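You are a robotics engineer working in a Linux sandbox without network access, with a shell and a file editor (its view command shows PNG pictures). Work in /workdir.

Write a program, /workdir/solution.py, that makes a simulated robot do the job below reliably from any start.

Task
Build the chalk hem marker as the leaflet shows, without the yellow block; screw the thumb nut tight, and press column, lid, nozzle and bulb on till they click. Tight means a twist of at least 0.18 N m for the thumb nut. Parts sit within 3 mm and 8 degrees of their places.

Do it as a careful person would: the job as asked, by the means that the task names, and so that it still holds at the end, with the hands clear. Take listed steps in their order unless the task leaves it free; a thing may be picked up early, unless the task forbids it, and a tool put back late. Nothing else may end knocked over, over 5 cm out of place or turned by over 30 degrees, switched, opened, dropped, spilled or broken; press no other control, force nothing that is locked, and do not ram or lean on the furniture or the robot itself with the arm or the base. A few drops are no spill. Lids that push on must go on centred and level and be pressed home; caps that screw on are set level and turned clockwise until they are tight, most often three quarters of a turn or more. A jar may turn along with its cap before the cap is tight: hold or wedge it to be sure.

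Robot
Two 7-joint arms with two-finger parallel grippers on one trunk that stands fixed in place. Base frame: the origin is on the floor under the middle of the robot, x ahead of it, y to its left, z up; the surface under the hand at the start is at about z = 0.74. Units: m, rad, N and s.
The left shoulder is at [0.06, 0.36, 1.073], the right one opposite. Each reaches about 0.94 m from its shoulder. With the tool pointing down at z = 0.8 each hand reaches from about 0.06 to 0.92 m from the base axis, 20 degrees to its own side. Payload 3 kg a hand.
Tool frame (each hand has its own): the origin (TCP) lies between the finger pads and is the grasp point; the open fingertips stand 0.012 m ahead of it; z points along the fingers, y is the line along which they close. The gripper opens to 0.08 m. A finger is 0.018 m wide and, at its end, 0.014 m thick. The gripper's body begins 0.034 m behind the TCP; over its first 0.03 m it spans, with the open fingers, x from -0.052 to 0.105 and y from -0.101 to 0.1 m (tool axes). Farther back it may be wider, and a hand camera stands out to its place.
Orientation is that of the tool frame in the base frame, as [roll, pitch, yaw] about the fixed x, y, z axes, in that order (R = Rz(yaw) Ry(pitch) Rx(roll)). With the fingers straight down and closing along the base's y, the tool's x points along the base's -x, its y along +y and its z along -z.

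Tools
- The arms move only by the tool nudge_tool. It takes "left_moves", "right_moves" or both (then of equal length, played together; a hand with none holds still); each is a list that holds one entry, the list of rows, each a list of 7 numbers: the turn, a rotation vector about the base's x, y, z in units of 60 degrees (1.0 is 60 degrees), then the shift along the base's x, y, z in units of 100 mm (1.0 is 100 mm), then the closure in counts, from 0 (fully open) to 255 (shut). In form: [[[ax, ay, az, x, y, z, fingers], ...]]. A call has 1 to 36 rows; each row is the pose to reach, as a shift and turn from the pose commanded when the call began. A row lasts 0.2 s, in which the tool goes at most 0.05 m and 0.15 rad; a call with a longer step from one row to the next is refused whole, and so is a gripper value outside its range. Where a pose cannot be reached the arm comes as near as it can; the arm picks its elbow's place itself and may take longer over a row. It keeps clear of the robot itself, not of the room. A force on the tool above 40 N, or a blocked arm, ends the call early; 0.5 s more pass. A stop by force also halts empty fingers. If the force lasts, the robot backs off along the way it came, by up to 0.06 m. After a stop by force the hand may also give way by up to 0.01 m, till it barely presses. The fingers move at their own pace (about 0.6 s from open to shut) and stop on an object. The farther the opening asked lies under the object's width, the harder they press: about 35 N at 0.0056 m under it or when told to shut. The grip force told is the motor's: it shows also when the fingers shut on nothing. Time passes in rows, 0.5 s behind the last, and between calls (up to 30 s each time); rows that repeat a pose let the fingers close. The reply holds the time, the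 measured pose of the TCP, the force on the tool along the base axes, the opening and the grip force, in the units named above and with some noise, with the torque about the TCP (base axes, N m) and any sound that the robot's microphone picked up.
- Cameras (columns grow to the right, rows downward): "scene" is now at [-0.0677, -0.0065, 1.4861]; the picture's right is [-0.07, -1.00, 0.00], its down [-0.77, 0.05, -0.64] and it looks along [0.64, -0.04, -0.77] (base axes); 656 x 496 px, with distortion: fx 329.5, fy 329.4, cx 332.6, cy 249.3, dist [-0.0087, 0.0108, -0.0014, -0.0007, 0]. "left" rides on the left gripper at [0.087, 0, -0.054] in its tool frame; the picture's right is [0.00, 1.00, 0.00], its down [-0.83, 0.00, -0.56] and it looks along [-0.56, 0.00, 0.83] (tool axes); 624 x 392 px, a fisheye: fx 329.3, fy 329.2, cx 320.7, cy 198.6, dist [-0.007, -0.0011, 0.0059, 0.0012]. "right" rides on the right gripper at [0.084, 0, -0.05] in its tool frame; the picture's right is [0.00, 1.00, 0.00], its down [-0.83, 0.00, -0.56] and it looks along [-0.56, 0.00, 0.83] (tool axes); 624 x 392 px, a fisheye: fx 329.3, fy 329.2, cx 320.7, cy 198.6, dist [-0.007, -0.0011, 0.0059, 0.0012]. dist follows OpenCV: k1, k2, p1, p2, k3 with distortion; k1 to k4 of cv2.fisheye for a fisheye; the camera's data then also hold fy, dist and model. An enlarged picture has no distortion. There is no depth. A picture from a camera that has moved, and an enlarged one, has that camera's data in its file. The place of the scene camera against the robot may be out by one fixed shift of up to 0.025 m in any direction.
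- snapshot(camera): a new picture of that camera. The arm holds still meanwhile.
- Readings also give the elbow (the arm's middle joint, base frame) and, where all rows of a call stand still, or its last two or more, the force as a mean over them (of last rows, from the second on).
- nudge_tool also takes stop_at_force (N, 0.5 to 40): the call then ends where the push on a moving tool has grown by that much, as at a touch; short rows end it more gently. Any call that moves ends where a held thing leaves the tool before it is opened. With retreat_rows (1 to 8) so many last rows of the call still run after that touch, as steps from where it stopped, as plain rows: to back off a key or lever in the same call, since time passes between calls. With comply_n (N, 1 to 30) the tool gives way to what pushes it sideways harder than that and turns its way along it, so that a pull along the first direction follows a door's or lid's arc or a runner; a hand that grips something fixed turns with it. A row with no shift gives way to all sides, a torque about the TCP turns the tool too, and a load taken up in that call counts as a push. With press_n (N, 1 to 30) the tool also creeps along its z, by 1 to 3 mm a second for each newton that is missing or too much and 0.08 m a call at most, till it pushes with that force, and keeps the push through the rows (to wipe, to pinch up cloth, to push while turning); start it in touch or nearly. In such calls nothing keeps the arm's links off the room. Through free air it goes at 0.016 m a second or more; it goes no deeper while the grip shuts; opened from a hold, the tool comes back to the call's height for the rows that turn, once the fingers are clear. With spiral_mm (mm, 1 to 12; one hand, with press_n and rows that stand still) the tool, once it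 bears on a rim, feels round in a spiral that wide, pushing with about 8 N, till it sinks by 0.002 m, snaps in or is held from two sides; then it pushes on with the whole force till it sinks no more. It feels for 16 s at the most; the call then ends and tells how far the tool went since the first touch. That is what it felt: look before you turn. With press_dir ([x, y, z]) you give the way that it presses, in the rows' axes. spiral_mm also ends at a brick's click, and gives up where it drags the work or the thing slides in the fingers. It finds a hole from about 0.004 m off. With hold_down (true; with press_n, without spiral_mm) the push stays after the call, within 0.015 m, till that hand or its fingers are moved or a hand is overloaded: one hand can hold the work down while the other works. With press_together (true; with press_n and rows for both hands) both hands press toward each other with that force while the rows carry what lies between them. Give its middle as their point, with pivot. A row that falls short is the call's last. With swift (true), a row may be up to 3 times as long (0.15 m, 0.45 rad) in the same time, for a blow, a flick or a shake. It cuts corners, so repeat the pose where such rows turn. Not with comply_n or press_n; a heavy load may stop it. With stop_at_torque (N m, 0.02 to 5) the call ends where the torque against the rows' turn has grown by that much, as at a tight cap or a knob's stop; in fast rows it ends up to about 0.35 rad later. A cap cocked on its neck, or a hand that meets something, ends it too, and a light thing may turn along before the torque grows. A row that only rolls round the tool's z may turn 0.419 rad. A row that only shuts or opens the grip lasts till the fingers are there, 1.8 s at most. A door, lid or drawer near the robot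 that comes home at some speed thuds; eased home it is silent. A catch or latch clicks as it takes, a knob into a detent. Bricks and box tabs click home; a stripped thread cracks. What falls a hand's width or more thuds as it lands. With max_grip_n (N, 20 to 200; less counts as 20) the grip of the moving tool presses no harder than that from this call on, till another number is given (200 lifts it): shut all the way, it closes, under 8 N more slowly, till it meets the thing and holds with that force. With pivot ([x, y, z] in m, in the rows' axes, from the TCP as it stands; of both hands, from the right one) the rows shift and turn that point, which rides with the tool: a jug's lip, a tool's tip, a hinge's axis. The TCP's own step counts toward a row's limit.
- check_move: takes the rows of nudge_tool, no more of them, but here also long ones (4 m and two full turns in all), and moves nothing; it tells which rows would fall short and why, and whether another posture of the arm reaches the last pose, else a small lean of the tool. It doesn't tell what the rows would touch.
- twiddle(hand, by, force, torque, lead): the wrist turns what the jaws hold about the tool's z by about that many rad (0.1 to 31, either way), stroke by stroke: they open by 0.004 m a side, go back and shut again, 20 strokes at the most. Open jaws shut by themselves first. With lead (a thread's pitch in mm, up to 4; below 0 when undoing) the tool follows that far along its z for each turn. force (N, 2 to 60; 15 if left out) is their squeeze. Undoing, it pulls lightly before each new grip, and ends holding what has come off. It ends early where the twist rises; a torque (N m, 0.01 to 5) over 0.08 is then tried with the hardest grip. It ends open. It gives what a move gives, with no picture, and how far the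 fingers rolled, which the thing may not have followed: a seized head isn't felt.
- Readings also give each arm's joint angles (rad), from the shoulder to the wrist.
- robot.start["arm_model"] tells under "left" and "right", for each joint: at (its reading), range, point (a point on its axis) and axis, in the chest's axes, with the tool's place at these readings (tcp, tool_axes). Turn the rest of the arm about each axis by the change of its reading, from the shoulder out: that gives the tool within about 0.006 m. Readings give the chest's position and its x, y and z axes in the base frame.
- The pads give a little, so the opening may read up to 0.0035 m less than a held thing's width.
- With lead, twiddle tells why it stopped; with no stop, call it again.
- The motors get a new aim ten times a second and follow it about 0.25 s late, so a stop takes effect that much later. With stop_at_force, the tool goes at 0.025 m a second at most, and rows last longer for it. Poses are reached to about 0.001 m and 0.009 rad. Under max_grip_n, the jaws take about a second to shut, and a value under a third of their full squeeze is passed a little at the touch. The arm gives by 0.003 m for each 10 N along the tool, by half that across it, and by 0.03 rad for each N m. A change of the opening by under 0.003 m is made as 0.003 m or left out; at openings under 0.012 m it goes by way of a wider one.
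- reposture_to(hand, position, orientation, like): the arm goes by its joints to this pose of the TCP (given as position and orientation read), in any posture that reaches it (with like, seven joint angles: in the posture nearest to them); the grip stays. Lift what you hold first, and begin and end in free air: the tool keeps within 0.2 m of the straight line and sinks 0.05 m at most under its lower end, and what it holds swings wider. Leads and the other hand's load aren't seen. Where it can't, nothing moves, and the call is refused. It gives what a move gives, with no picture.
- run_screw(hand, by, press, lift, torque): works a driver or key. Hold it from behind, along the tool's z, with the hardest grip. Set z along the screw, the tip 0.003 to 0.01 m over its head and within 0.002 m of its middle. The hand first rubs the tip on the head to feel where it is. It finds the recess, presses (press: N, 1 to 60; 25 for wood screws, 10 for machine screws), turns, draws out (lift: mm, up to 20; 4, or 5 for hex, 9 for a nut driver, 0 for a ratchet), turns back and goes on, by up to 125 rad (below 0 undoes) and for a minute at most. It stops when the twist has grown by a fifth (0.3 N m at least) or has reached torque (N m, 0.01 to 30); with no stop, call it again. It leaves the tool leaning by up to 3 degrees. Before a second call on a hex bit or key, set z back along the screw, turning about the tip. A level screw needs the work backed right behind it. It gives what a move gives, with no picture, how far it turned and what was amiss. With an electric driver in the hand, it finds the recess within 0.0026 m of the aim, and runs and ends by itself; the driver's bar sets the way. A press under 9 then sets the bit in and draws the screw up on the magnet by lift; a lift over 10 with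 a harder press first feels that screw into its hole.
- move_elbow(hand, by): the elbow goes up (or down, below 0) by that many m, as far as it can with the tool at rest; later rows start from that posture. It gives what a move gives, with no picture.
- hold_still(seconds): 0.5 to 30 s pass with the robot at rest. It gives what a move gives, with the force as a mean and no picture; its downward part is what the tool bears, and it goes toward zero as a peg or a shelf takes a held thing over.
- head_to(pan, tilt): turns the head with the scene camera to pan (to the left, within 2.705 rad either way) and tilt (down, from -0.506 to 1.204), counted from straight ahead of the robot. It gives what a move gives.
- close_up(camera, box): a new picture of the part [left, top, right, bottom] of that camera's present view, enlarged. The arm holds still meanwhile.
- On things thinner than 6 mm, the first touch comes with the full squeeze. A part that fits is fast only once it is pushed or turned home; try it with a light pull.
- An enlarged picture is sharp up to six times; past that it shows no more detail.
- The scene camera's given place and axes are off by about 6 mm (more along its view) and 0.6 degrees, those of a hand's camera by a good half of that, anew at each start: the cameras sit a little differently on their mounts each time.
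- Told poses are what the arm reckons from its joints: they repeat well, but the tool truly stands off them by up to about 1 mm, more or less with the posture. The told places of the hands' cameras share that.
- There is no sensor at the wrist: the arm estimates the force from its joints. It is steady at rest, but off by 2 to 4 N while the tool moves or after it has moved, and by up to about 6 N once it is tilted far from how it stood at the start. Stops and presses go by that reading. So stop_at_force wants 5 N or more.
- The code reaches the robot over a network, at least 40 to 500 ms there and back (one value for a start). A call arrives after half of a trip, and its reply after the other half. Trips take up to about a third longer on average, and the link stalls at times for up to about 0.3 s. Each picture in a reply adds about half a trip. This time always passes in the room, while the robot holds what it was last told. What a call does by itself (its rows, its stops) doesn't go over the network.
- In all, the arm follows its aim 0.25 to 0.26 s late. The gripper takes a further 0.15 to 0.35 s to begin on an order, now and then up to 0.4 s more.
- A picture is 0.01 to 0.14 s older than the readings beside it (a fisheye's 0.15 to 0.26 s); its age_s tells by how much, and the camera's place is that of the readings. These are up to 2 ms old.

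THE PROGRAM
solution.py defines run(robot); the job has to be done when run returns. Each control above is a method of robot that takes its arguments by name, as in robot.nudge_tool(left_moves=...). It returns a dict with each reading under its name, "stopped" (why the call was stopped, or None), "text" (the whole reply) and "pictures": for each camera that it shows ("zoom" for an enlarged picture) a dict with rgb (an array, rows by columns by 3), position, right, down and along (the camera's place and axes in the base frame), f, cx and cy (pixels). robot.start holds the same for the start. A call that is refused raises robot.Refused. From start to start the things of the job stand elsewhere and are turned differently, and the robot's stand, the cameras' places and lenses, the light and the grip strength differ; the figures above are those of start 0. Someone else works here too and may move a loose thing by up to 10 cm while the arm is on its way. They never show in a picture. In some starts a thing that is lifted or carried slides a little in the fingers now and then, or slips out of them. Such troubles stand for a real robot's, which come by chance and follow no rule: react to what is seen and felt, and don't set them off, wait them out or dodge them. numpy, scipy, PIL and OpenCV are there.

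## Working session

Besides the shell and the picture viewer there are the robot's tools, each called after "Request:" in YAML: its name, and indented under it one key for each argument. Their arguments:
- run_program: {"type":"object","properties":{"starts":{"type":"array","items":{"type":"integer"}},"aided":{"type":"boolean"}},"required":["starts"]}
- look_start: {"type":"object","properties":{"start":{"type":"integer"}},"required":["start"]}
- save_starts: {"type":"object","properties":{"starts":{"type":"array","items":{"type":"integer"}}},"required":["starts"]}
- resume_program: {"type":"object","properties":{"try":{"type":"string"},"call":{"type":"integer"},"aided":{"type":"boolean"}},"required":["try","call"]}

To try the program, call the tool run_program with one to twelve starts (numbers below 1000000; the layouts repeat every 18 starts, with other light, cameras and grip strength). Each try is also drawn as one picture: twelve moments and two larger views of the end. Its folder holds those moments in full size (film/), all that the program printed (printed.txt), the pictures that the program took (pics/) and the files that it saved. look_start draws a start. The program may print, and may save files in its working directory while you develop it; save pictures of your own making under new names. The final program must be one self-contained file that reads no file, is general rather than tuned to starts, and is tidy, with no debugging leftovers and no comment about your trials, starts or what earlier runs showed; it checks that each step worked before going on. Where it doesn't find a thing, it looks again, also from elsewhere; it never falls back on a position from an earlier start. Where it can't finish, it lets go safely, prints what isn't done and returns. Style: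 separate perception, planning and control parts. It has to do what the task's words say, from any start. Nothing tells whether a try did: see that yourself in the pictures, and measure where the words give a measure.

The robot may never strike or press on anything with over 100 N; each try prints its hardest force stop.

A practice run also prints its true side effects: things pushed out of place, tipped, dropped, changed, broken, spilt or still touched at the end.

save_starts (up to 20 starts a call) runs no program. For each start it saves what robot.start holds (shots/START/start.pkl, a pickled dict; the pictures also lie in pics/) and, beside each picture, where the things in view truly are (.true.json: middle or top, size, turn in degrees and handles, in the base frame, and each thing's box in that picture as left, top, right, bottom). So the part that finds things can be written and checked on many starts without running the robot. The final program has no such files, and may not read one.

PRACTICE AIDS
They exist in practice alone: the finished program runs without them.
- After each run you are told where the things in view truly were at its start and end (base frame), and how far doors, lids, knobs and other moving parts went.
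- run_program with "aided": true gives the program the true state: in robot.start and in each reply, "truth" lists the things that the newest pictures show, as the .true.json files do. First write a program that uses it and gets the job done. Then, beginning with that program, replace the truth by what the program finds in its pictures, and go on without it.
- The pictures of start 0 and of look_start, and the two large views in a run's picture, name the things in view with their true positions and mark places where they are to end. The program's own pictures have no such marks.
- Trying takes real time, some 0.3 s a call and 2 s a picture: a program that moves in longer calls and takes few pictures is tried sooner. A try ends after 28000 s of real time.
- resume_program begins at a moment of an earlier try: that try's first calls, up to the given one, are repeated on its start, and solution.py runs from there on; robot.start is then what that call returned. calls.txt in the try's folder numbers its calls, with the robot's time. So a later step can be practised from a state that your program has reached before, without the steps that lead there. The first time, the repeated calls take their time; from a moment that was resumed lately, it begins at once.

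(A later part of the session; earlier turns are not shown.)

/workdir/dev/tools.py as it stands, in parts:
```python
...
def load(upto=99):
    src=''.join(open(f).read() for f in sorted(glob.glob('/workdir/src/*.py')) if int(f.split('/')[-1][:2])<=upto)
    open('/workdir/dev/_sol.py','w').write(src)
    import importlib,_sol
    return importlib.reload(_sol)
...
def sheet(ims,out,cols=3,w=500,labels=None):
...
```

```bash
cd /workdir && cat dev/pm.py dev/bundle.py dev/t3.py dev/t4.py dev/mont.py; ls runs/006_start0 runs/006_start0/pics; cat runs/006_start0/printed.txt
```

```text
from tools import *
S=load(30)
from _sol import *
def block(h):
    def f(p): return Shape(lathe([(p['o'],0),(p['o'],p['h']),(p['i'],p['h']),(p['i'],0)],h,oblong,fillet=0.6,hollow=True),spacing=.02)
    return f
def lid(p): return Shape(lathe([(p['r'],0),(p['r'],p['h']-p['c']),(p['r']-p['c'],p['h']),(p['i2'],p['h']),(p['i'],p['h']-p['c2']),(p['i'],10),(14,10),(14,0)],'black',hollow=True),spacing=.02)
def jar(p): return Shape(lathe([(p['r'],0),(p['r'],p['b0']),(p['r'],p['b1']),(p['r'],p['s']),(p['n'],p['s']),(p['n'],p['h']-p['c']),(p['n']-p['c'],p['h']),(p['i'],p['h']),(p['i'],p['l'])],['white','blue','white','white','white','white','white','white'],fillet=0),spacing=.02)
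def sieve(p): return Shape(lathe([(p['r'],0),(p['r'],p['h']),(p['i'],p['h']),(p['i'],p['l'])],'brass'),spacing=.02)
def pipe(p): return Shape(prism(oblong(p['w'],p['l']),p['z'],p['h'],'brass',fillet=p['f']),*[lathe([(p['t'],0),(p['r'],p['c']),(p['r'],p['z'])],'brass',at=(0,s*p['d'])) for s in (1,-1)],spacing=.02)
def gon(r): 
    c=disc(r,12); return np.array([c[k]+(c[(k+1)%12]-c[k])*j/3 for k in range(12) for j in range(3)])
def nut(p): return Shape(loft([(gon(p['r']),0),(gon(p['r']),p['h']),(disc(p['i'],36),p['h']),(disc(p['i'],36),0)],'brass',hollow=True),spacing=.02)
def nozzle(p):
    fan=np.array([[p['f0'],-p['w']],[-p['f0'],-p['w']],[-p['f1'],-p['l']+p['e']],[-p['f1'],-p['l']],[p['f1'],-p['l']],[p['f1'],-p['l']+p['e']]])
    sq=np.array([oblong(p['w'])[k]+(oblong(p['w'])[(k+1)%4]-oblong(p['w'])[k])*j/6 for k in range(4) for j in range(6)])
    c=lambda r: np.roll(disc(r,24),-3,0)
    return Shape(loft([(sq,0),(sq,p['h']),(c(p['i2']),p['h']),(c(p['i']),p['h']-1),(c(p['i']),p['h']-9)],'cream',fillet=0.0),prism(fan,p['z0'],p['z1'],'cream',fillet=p['fil']),spacing=.02)
BZ=[11,14,18,23,28,33,38,43,47,51,54]
def bulb(p): return Shape(lathe([(p['n'],0),(p['n'],p['nh']),(7,p['nh']+.01)]+[(p['r%d'%i],z) for i,z in enumerate(BZ) if i]+[(3,p['h'])],['black','black']+['red']*len(BZ)),spacing=.02)
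def peg(w,c,z0,z1,at): return lathe([(w,z0),(w,z1-c),(w-c,z1)],'any',oblong,at=at)
def base(p): return Shape(prism(oblong(p['a'],p['b'],p['c']),0,p['h'],'green',fillet=p['f']),peg(p['w'],p['pc'],p['h'],p['ph'],(p['x'],p['y'])),spacing=.02)
def carriage(p):
    pl=np.array([[p['x%d'%i],p['y%d'%i]] for i in range(8)])
    return Shape(lathe([(p['o'],0),(p['o'],p['h']),(p['i'],p['h']),(p['i'],0)],'green',oblong,fillet=0.8,hollow=True),
      prism(pl,0,p['t'],'green',fillet=1),
      lathe([(p['co'],p['t']),(p['co'],p['ch']),(p['ci2'],p['ch']),(p['ci'],p['ch']-1),(p['ci'],p['t'])],'green',at=(p['cx'],0),hollow=True),
      peg(p['w'],p['pc'],p['t'],p['ph'],(p['cx'],p['ny'])),
      lathe([(p['br'],p['t']),(p['br'],p['bh']-1.5),(p['br']-1,p['bh'])],'brass',at=(p['bx'],0)),spacing=.02)
def column(p): return Shape(prism(oblong(p['fo']),0,p['fh'],'any',fillet=p['ff']),lathe([(p['w'],p['fh']),(p['w'],p['s']),(p['w2'],p['t'])],'cream',oblong),lathe([(p['r'],p['t']),(p['r'],p['h']-p['c']),(p['r']-p['c'],p['h'])],'any'),spacing=.02)
M={
'lid':(lid,dict(r=17,h=15,c=.8,i2=4,i=3.2,c2=1)),
'jar':(jar,dict(r=16,b0=10,b1=26,s=33,n=13.5,h=42,c=1,i=10.8,l=25)),
'sieve':(sieve,dict(r=10,h=13,i=9,l=10)),
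'pipe':(pipe,dict(w=6,l=27,z=8,h=20,f=1.5,t=1.5,r=2.7,c=1.5,d=20)),
'nut':(nut,dict(r=15,h=11,i=3.3)),
'blue':(block('blue'),dict(o=13,h=28,i=7.5)),
'red':(block('red'),dict(o=13,h=14,i=7.5)),
'sleeve':(block('black'),dict(o=12,h=22,i=7.5)),
'nozzle':(nozzle,dict(w=8,h=49,f0=5,f1=13,l=37,e=2,z0=0.5,z1=6.5,i2=4,i=3.2,fil=1)),
'bulb':(bulb,dict(n=8,nh=11,h=56,**{'r%d'%i:r for i,r in enumerate([8,10,13,16,18,19,19,17.5,15.5,12,7.5]) if i})),
'base':(base,dict(a=80,b=55,c=10,h=14,f=2,w=6,pc=1,ph=28,x=50,y=25)),
'carriage':(carriage,dict(o=13,h=30,i=7.3,t=5,co=18.5,ch=15,ci2=17,ci=16.5,cx=-42,w=4,pc=1,ph=14,ny=-38,br=3.5,bh=15,bx=-85,
   **{k+str(i):v for i,q in enumerate([(-13,16),(-27,22),(-94,17),(-98,12),(-98,-12),(-53,-46),(-27,-46),(-13,-16)]) for k,v in zip('xy',q)})),
'column':(column,dict(fo=14,fh=18,ff=.8,w=7,s=107,w2=5,t=110,r=3,h=125,c=.8)),
}
def pad(s):
    def f(p):
        sec=lambda w,t:np.array([[w,0],[w,t],[-w,t],[-w,0]])*[s,s]
        return Shape(loft([(sec(p['w0'],p['t0']),p['z0']),(sec(p['w1'],p['t1']),p['z1'])],'black'),spacing=.02)
    return f
from pm import *
from scipy.optimize import least_squares
def dT(x): return frame(x[:3]*1e-3,turn(x[3:]*DEG))
def bundle(objs,views,mounts,reaches,free_mount=True,vsig=(.3,.06),dsig=1.5,fixed=()):
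    """objs: name->dict(model,p,T,free); views: list of dict(v,hand,cam,objs,d)"""
    for reach in reaches:
        obs=[]
        for vi,w in enumerate(views):
            v=w['v']; v.tool=w['cam']; v.mount=dT(mounts[w['hand']])@dT(w['d'])
            for n in w['objs']:
                o=objs[n]; sh=o['sh']=M[o['model']][0](o['p'])
                size=v.pixel_size(carry(o['T'],sh.middle)); r=max(reach*1e-3/size,3)
                m=Matches(sh,o['T'],v,[],r)
                if m.count<8: continue
                e,wt,_,_=m.residuals(o['T'],max(r*.6,1.2))
                obs.append((vi,n,m.line,e,wt,max(r*.3,.6)))
        idx={};N=0
        def alloc(k,n):
            nonlocal N; idx[k]=slice(N,N+n); N+=n
        for h in mounts: alloc(('m',h),6)
        for vi in range(len(views)): alloc(('v',vi),6)
        for n,o in objs.items(): alloc(('T',n),6); alloc(('p',n),len(o['p']))
        alt={}
        for n,o in objs.items():
            alt[n]=[]
            for k in o['p']:
                q=dict(o['p']); q[k]+=0.002; s2=M[o['model']][0](q)
                alt[n].append(s2 if len(s2.edge_ends)==len(o['sh'].edge_ends) and (n,k) not in fixed else None)
        rows=[];es=[];ws=[];sg=[]
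        for vi,n,l,e,wt,s in obs:
            w=views[vi];v=w['v'];o=objs[n];J=np.zeros((len(e),N))
            def pix(sh,T,mount):
                v.mount=mount; eye=carry(inverse(T),v.camera[:3,3])
                return np.sum(v.project(carry(T,edge_points(sh,l.index,l.share,eye)[0]))*l.normals,1)
            m0=dT(mounts[w['hand']])@dT(w['d']); p0=pix(o['sh'],o['T'],m0)
            for k in range(6):
                d=np.zeros(6);d[k]=1e-3
                J[:,idx['v',vi].start+k]=J[:,idx['m',w['hand']].start+k]=(pix(o['sh'],o['T'],m0@dT(d))-p0)/1e-3
                J[:,idx['T',n].start+k]=(pix(o['sh'],o['T']@dT(d),m0)-p0)/1e-3
            for k,s2 in enumerate(alt[n]):
                if s2 is not None: J[:,idx['p',n].start+k]=(pix(s2,o['T'],m0)-p0)/.002
            J[np.abs(J)>200]=0
            v.mount=m0; rows.append(J);es.append(e);ws.append(wt);sg.append(np.full(len(e),s))
        J=np.vstack(rows);e=np.concatenate(es);wt=np.concatenate(ws);sg=np.concatenate(sg)
        P=np.zeros(N);x0=np.zeros(N)
        for h in mounts: P[idx['m',h]]=1/np.array([10]*3+[1]*3)**2 if free_mount else 1e9; x0[idx['m',h]]=mounts[h] if free_mount else 0
        for vi,w in enumerate(views): P[idx['v',vi]]=1/np.array([vsig[0]]*3+[vsig[1]]*3)**2; x0[idx['v',vi]]=w['d']
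        for n,o in objs.items(): P[idx['T',n]]=1/np.array([3]*3+[3]*3)**2; P[idx['p',n]]=1/dsig**2
        x=np.zeros(N)
        for it in range(6):
            r=e-J@x; W=wt/(1+(r/(sg*(3 if it<2 else 1.5)))**2)/(3*sg)**2
            H=(J.T*W)@J+np.diag(P); x=np.linalg.solve(H,(J.T*W)@e-P*x0)
        sd=np.sqrt(np.diag(np.linalg.inv(H)))
        for h in mounts: mounts[h]=mounts[h]+x[idx['m',h]]
        for vi,w in enumerate(views): w['d']=w['d']+x[idx['v',vi]]; w['v'].mount=dT(mounts[w['hand']])@dT(w['d'])
        for n,o in objs.items():
            o['T']=o['T']@dT(x[idx['T',n]]); o['sd']=dict(zip(o['p'],sd[idx['p',n]]))
            for k,d in zip(list(o['p']),x[idx['p',n]]): o['p'][k]+=d
            o['sh']=M[o['model']][0](o['p'])
    for h in mounts: print(h,np.round(mounts[h],2),np.round(sd[idx['m',h]],2))
    for n,o in objs.items(): print(n,np.round(o['T'][:3,3]*1e3,1),'tilt %.2f'%(angle_between(o['T'][:3,2],Z)/DEG),' '.join('%s=%.2f%s'%(k,v,'?' if o['sd'][k]>.25 else '') for k,v in o['p'].items()))
from bundle import *
from t1 import log,N,init
M['base'][1].update(y=15)
M['nozzle'][1].update(f1=11,l=33,w=8,h=48)
M['bulb'][1].update(h=54.5)
for i in range(8): M['carriage'][1]['x%d'%i]*=1.03;M['carriage'][1]['y%d'%i]*=1.03
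M['carriage'][1].update(o=14,cx=-44,bx=-88,ny=-39)
names=['nozzle','bulb','carriage','base','column']
objs={n:dict(model=n,p=dict(M[n][1])) for n in names}
for n,o in objs.items(): o['T']=init(n,M[n][0](o['p']))
views=[dict(v=View(l['pic'],campose(l['pic']),np.eye(4),(140,142,140)),hand=l['hand'],cam=campose(l['pic']),objs=[N[l['name']]],d=np.zeros(6)) for l in log if N.get(l['name']) in names]
mounts=dict(left=np.array([-3.49,-0.23,1.5,-0.1,-0.04,0.15]),right=np.array([1.03,-0.05,-11.5,-0.14,0.22,0.15]))
bundle(objs,views,mounts,[4,3,2],dsig=.05,free_mount=False)
bundle(objs,views,mounts,[3,3,2,2,1.5,1,1,.7,.5,.4,.3,.3],free_mount=False)
pickle.dump((objs,mounts),open('b2.pkl','wb'))
sheet([overlay(S,w['v'],[(objs[n]['sh'],objs[n]['T']) for n in w['objs']],count=200) for w in views],'a.png',5,380)
from tools import *
S=load(50)
from _sol import *
s,log=pickle.load(open('../runs/004_start0/log.pkl','rb'))
A={h:ArmModel(s['arm_model'][h],np.array(s['chest position'])) for h in HANDS}
for l in log[::2]:
    a=A[l['hand']]; T=frame(l['p'],l['R']); q=np.array(l['q'])
    F=a.forward(q[None])[0][0]
    j,m=a.solve(T)
    print(l['hand'][0],np.round((F-T)[:3,3]*1e3,1),q,np.round(j[0],2),np.round(m,2))
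t=time.time(); a.solve(np.tile(T,(500,1,1))); print(time.time()-t)
s,log=pickle.load(open('../runs/005_start0/log.pkl','rb'))
def tool(l,h): return frame(l['last'][h+'_position'],Rotation.from_euler('xyz',l['last'][h+'_orientation']).as_matrix())
from bundle import dT
ims=[]
for l in log[:3]:
    v=View(l['pic'],campose(l['pic']),dT(np.array([-3.49,-0.23,1.5,-0.1,-0.04,0.15])))
    im=l['pic']['rgb'].copy(); im=cv2.resize(im,None,fx=2,fy=2)
    for c in box_corners(hand_boxes(l['last']['right_finger_gap'])):
        p=(v.project(carry(tool(l,'right'),c))*2+.5).astype(int)
        for i in range(8):
            for b in (1,2,4):
                if not i&b: cv2.line(im,tuple(p[i]),tuple(p[i|b]),(255,0,0),1)
    ims.append(im[560:1248,280:970])
sheet(ims,'a.png',3,600)
import sys
from PIL import Image, ImageDraw
def mont(files,out,cols,w=None,rot=0,crop=None):
    ims=[Image.open(f).convert('RGB') for f in files]
    if rot: ims=[i.rotate(rot,expand=True) for i in ims]
    if crop: ims=[i.crop(crop) for i in ims]
    if w: ims=[i.resize((w,int(i.height*w/i.width)),Image.LANCZOS) for i in ims]
    W=max(i.width for i in ims);H=max(i.height for i in ims)
    M=Image.new('RGB',(W*cols,H*((len(ims)+cols-1)//cols)))
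    for k,(i,f) in enumerate(zip(ims,files)):
        ImageDraw.Draw(i).text((3,3),f.split('/')[-1][:-4],fill=(255,0,255))
        M.paste(i,((k%cols)*W,(k//cols)*H))
    M.save(out)
if __name__=='__main__':
    mont(sys.argv[4:],sys.argv[1],int(sys.argv[2]),int(sys.argv[3]) or None)
runs/006_start0:
calls.txt
film
film.png
log.pkl
pics
printed.txt
solution.py

runs/006_start0/pics:
000_left.json
000_left.png
000_right.json
000_right.png
000_scene.json
000_scene.png
004_zoom.json
004_zoom.png
005_zoom.json
005_zoom.png
006_zoom.json
006_zoom.png
007_zoom.json
007_zoom.png
008_zoom.json
008_zoom.png
009_zoom.json
009_zoom.png
010_zoom.json
010_zoom.png
013_zoom.json
013_zoom.png
016_zoom.json
016_zoom.png
017_zoom.json
017_zoom.png
019_zoom.json
019_zoom.png
024_zoom.json
024_zoom.png
027_zoom.json
027_zoom.png
028_zoom.json
028_zoom.png
030_zoom.json
030_zoom.png
real 54 s, cpu 2 s
```

View /workdir/start0/pics/000_scene.png

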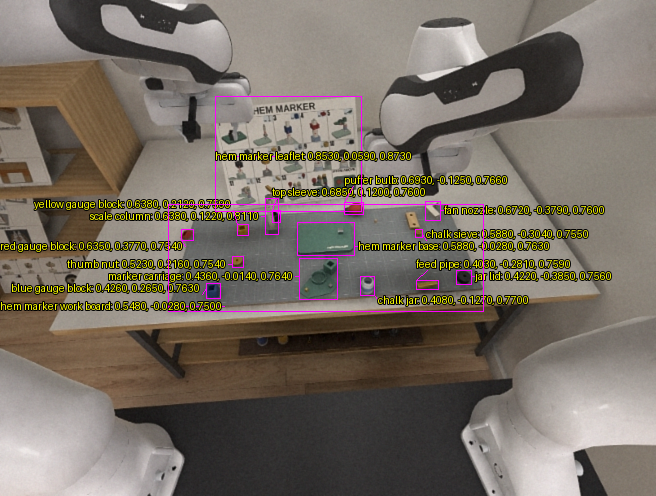

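```bash
cd /workdir && python3 dev/mont.py dev/a.png 4 480 runs/006_start3/pics/0{04,05,06,07,08,09,10}_zoom.png && python3 dev/mont.py dev/b.png 4 480 $(ls runs/006_start3/pics/*_zoom.png | tail -8)
```

```text
(no output)
```

View /workdir/dev/a.png

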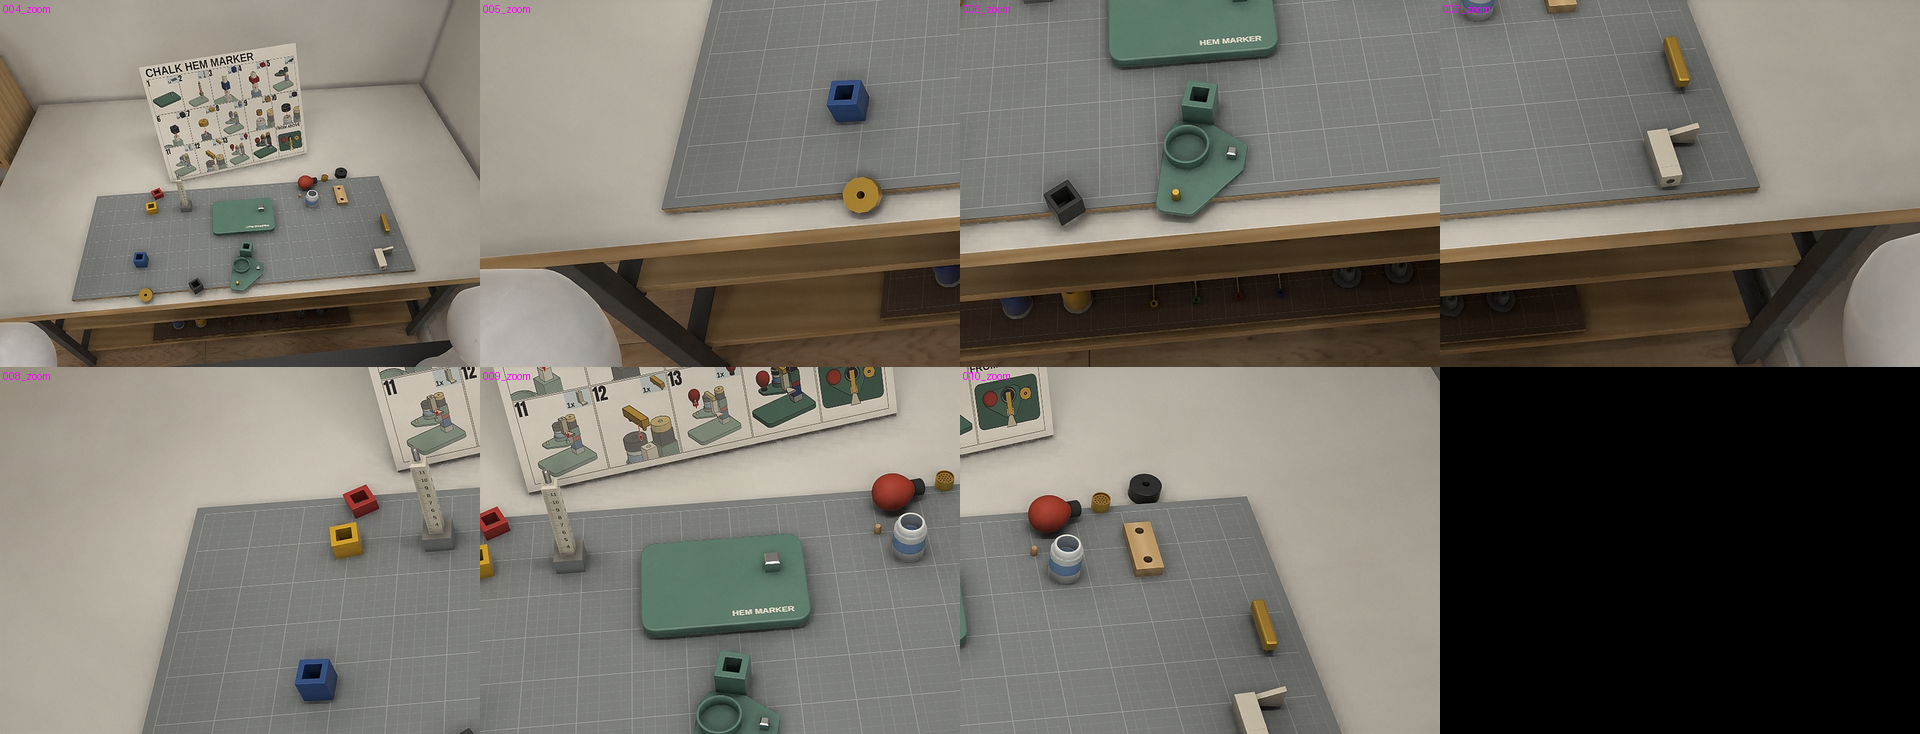

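View /workdir/dev/b.png

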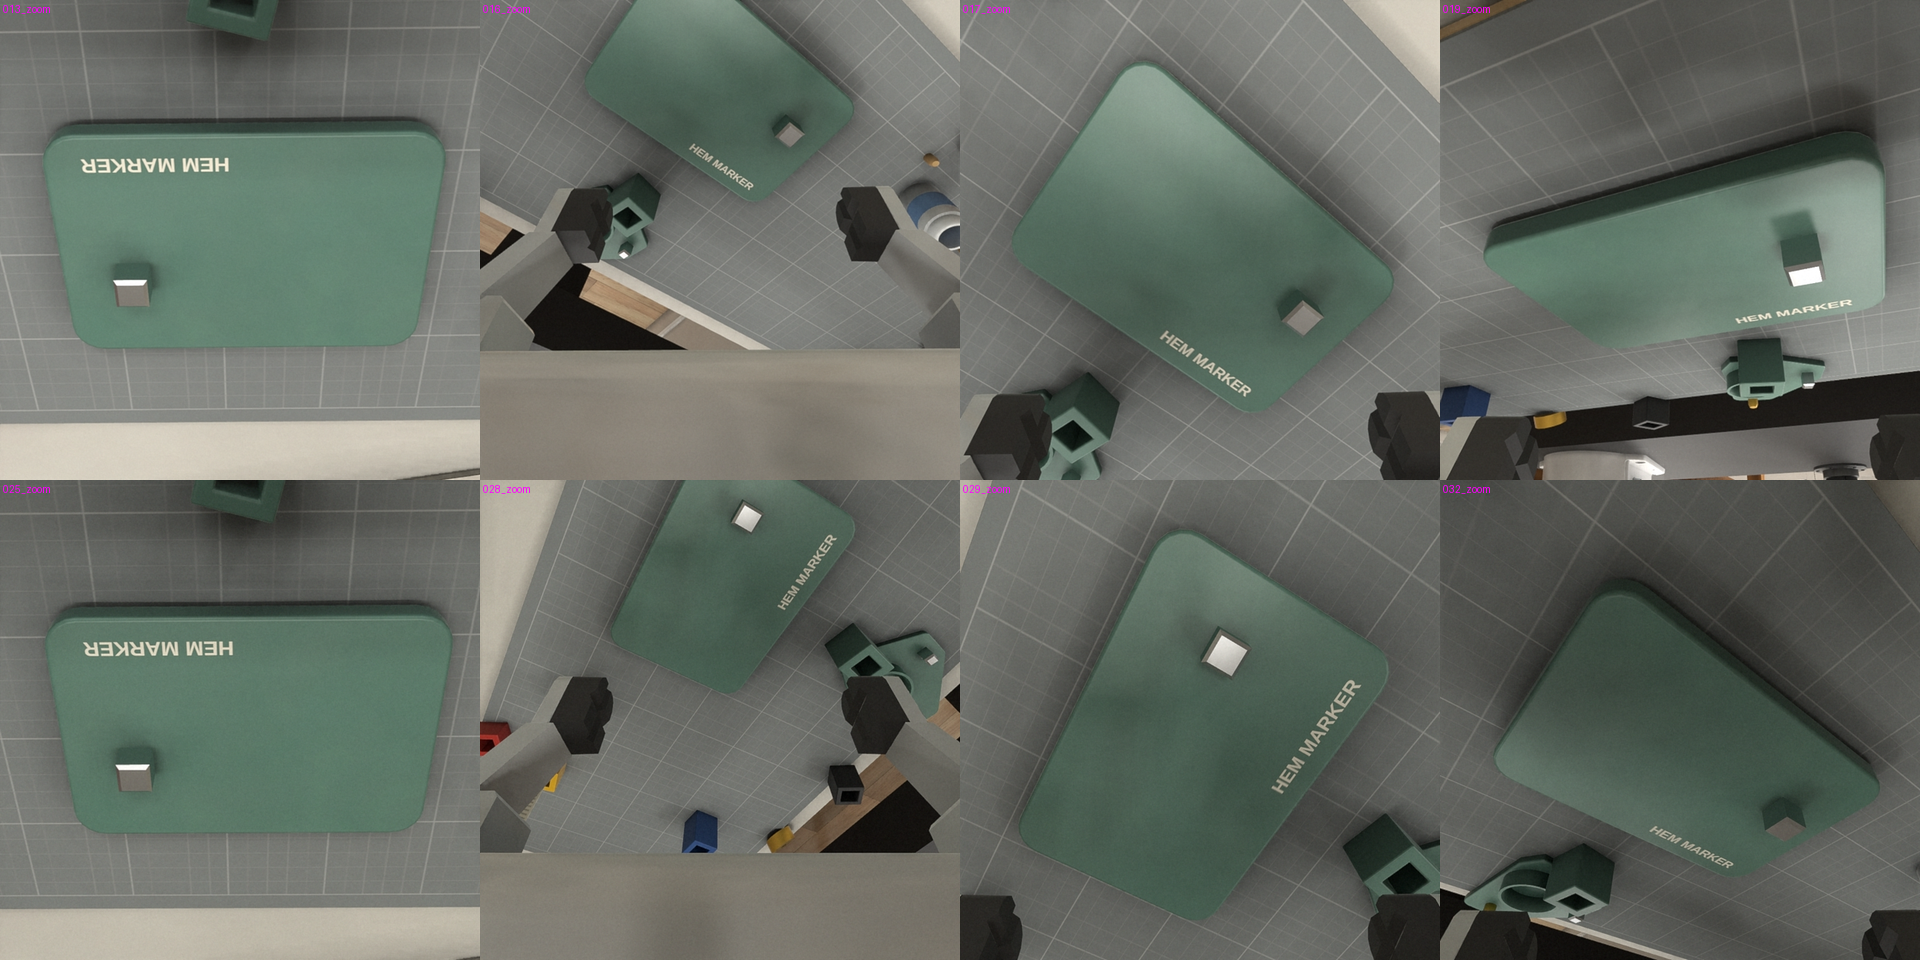

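```bash
cd /workdir && cat > dev/logs.py <<'EOF'
from tools import *
from scipy.spatial.transform import Rotation as _R
def read(run):
    """-> start, log, zooms (list of dict(cam,pic,last,call))"""
    run=run if run.startswith('/') else '/workdir/runs/'+run
    s,log=pickle.load(open(run+'/log.pkl','rb'))
    files=sorted(glob.glob(run+'/pics/*_zoom.png')); Z=[]; last=s
    for i,(n,k,r) in enumerate(log):
        if isinstance(r,str): continue
        if 'left_position' in r: last=r
        if n=='close_up':
            p=r['pictures']['zoom']
            if len(Z)<len(files): p['rgb']=cv2.imread(files[len(Z)])[...,::-1].copy()
            Z.append(dict(cam=k['camera'],pic=p,last=last,call=i,box=k['box']))
    return s,log,Z
def toolpose(r,h):
    T=np.eye(4); T[:3,3]=r[h+'_position']; T[:3,:3]=_R.from_euler('xyz',r[h+'_orientation']).as_matrix(); return T
def truth_of(n):
    t={}
    for f in sorted(glob.glob('/workdir/shots/%d/pics/*.true.json'%(n%18))):
        d=json.load(open(f)); d=d if isinstance(d,list) else d.get('things',d)
        for o in d: t[o['name']]=o
    return t
EOF
cd dev && python3 -c "
from logs import *
t=truth_of(0)
for n,o in t.items(): print(n,{k:v for k,v in o.items() if k not in('name','box')})
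s,log,Z=read('006_start0')
for z in Z: print(z['cam'],z['box'],z['pic']['rgb'].shape,round(z['pic']['f']))
"; python3 mont.py a.png 2 900 ../runs/006_start0/pics/016_zoom.png ../runs/006_start7/pics/$(ls ../runs/006_start7/pics | grep zoom.png | sed -n 13p)
```

```text
hem marker base {'centre': [0.588, -0.028, 0.763], 'size': [0.16, 0.11, 0.028], 'yaw': -90.0, 'tilt': 0, 'foot_top_z': [0.749, 0.777]}
blue gauge block {'centre': [0.426, 0.265, 0.763], 'size': [0.026, 0.026, 0.028], 'yaw': -176.0, 'tilt': 0, 'foot_top_z': [0.749, 0.777]}
red gauge block {'centre': [0.635, 0.377, 0.754], 'size': [0.026, 0.026, 0.014], 'yaw': -15.0, 'tilt': 29, 'foot_top_z': [0.74, 0.768]}
marker carriage {'centre': [0.436, -0.014, 0.764], 'size': [0.12, 0.075, 0.03], 'yaw': -43.0, 'tilt': 0, 'foot_top_z': [0.749, 0.779]}
top sleeve {'centre': [0.685, 0.12, 0.76], 'size': [0.024, 0.024, 0.022], 'yaw': -51.0, 'tilt': 0, 'foot_top_z': [0.749, 0.771]}
chalk jar {'centre': [0.408, -0.127, 0.77], 'size': [0.032, 0.032, 0.042], 'yaw': -161.0, 'tilt': 0, 'foot_top_z': [0.749, 0.791]}
chalk sieve {'centre': [0.588, -0.304, 0.755], 'size': [0.02, 0.02, 0.013], 'yaw': -50.0, 'tilt': 0, 'foot_top_z': [0.749, 0.762]}
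feed pipe {'centre': [0.403, -0.281, 0.759], 'size': [0.012, 0.054, 0.02], 'yaw': 5.0, 'tilt': 0, 'foot_top_z': [0.749, 0.769]}
scale column {'centre': [0.638, 0.122, 0.811], 'size': [0.028, 0.028, 0.125], 'yaw': -90.0, 'tilt': 0, 'foot_top_z': [0.749, 0.874]}
thumb nut {'centre': [0.523, 0.216, 0.754], 'size': [0.03, 0.03, 0.011], 'yaw': 164.0, 'tilt': 0, 'foot_top_z': [0.749, 0.76]}
jar lid {'centre': [0.422, -0.385, 0.756], 'size': [0.034, 0.034, 0.015], 'yaw': 82.0, 'tilt': 0, 'foot_top_z': [0.749, 0.764]}
fan nozzle {'centre': [0.672, -0.379, 0.76], 'size': [0.026, 0.045, 0.049], 'yaw': 112.0, 'tilt': 90, 'foot_top_z': [0.745, 0.775]}
puffer bulb {'centre': [0.693, -0.125, 0.766], 'size': [0.038, 0.038, 0.056], 'yaw': 142.0, 'tilt': 78, 'foot_top_z': [0.737, 0.795]}
yellow gauge block {'centre': [0.638, 0.212, 0.759], 'size': [0.026, 0.026, 0.02], 'yaw': -80.0, 'tilt': 0, 'foot_top_z': [0.749, 0.769]}
hem marker work board {'centre': [0.548, -0.028, 0.75], 'size': [0.8, 0.32, 0.021], 'yaw': -90.0, 'tilt': 0, 'foot_top_z': [0.74, 0.761]}
hem marker leaflet {'centre': [0.853, 0.059, 0.873], 'size': [0.42, 0.193, 0.265], 'yaw': -85.0, 'tilt': 0, 'foot_top_z': [0.74, 1.005]}
scene [113, 62, 539, 348] (502, 656, 3) 506
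scene [116, 242, 273, 351] (502, 656, 3) 1375
scene [258, 236, 404, 342] (502, 656, 3) 1478
scene [377, 231, 537, 333] (502, 656, 3) 1345
scene [146, 178, 277, 279] (502, 656, 3) 1634
scene [265, 173, 387, 274] (502, 656, 3) 1637
scene [366, 168, 499, 269] (502, 656, 3) 1620
left [215, 124, 428, 257] (624, 624, 3) 913
left [114, 262, 521, 376] (624, 624, 3) 384
left [163, 33, 475, 323] (624, 624, 3) 548
left [210, 55, 472, 267] (624, 624, 3) 686
right [214, 125, 427, 258] (624, 624, 3) 913
right [110, 265, 530, 381] (624, 624, 3) 365
right [185, 28, 472, 328] (624, 624, 3) 581
right [155, 106, 485, 249] (624, 624, 3) 551
```

```bash
cd /workdir/dev && python3 -c "
from logs import *
s,log=pickle.load(open('../runs/005_start0/log.pkl','rb'))
for i,l in enumerate(log): print(i,l.get('name'),l.get('hand'),l['pic']['rgb'].shape,round(l['pic']['f']),l['last']['right_finger_gap'])
ims=[np.clip(l['pic']['rgb'].astype(float)/255,0,1)**0.6*255 for l in log[3:9]]
sheet([i.astype(np.uint8) for i in ims],'a.png',3,600)
"
```

```text
0 side left (624, 624, 3) 467 0.08
1 front left (624, 624, 3) 467 0.0327
2 back left (624, 624, 3) 467 0.0327
3 fing0 right (624, 624, 3) 474 0.08
4 fing100 right (624, 624, 3) 474 0.049
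5 fing200 right (624, 624, 3) 1431 0.0169
6 fing255 right (624, 624, 3) 1431 0.0
```

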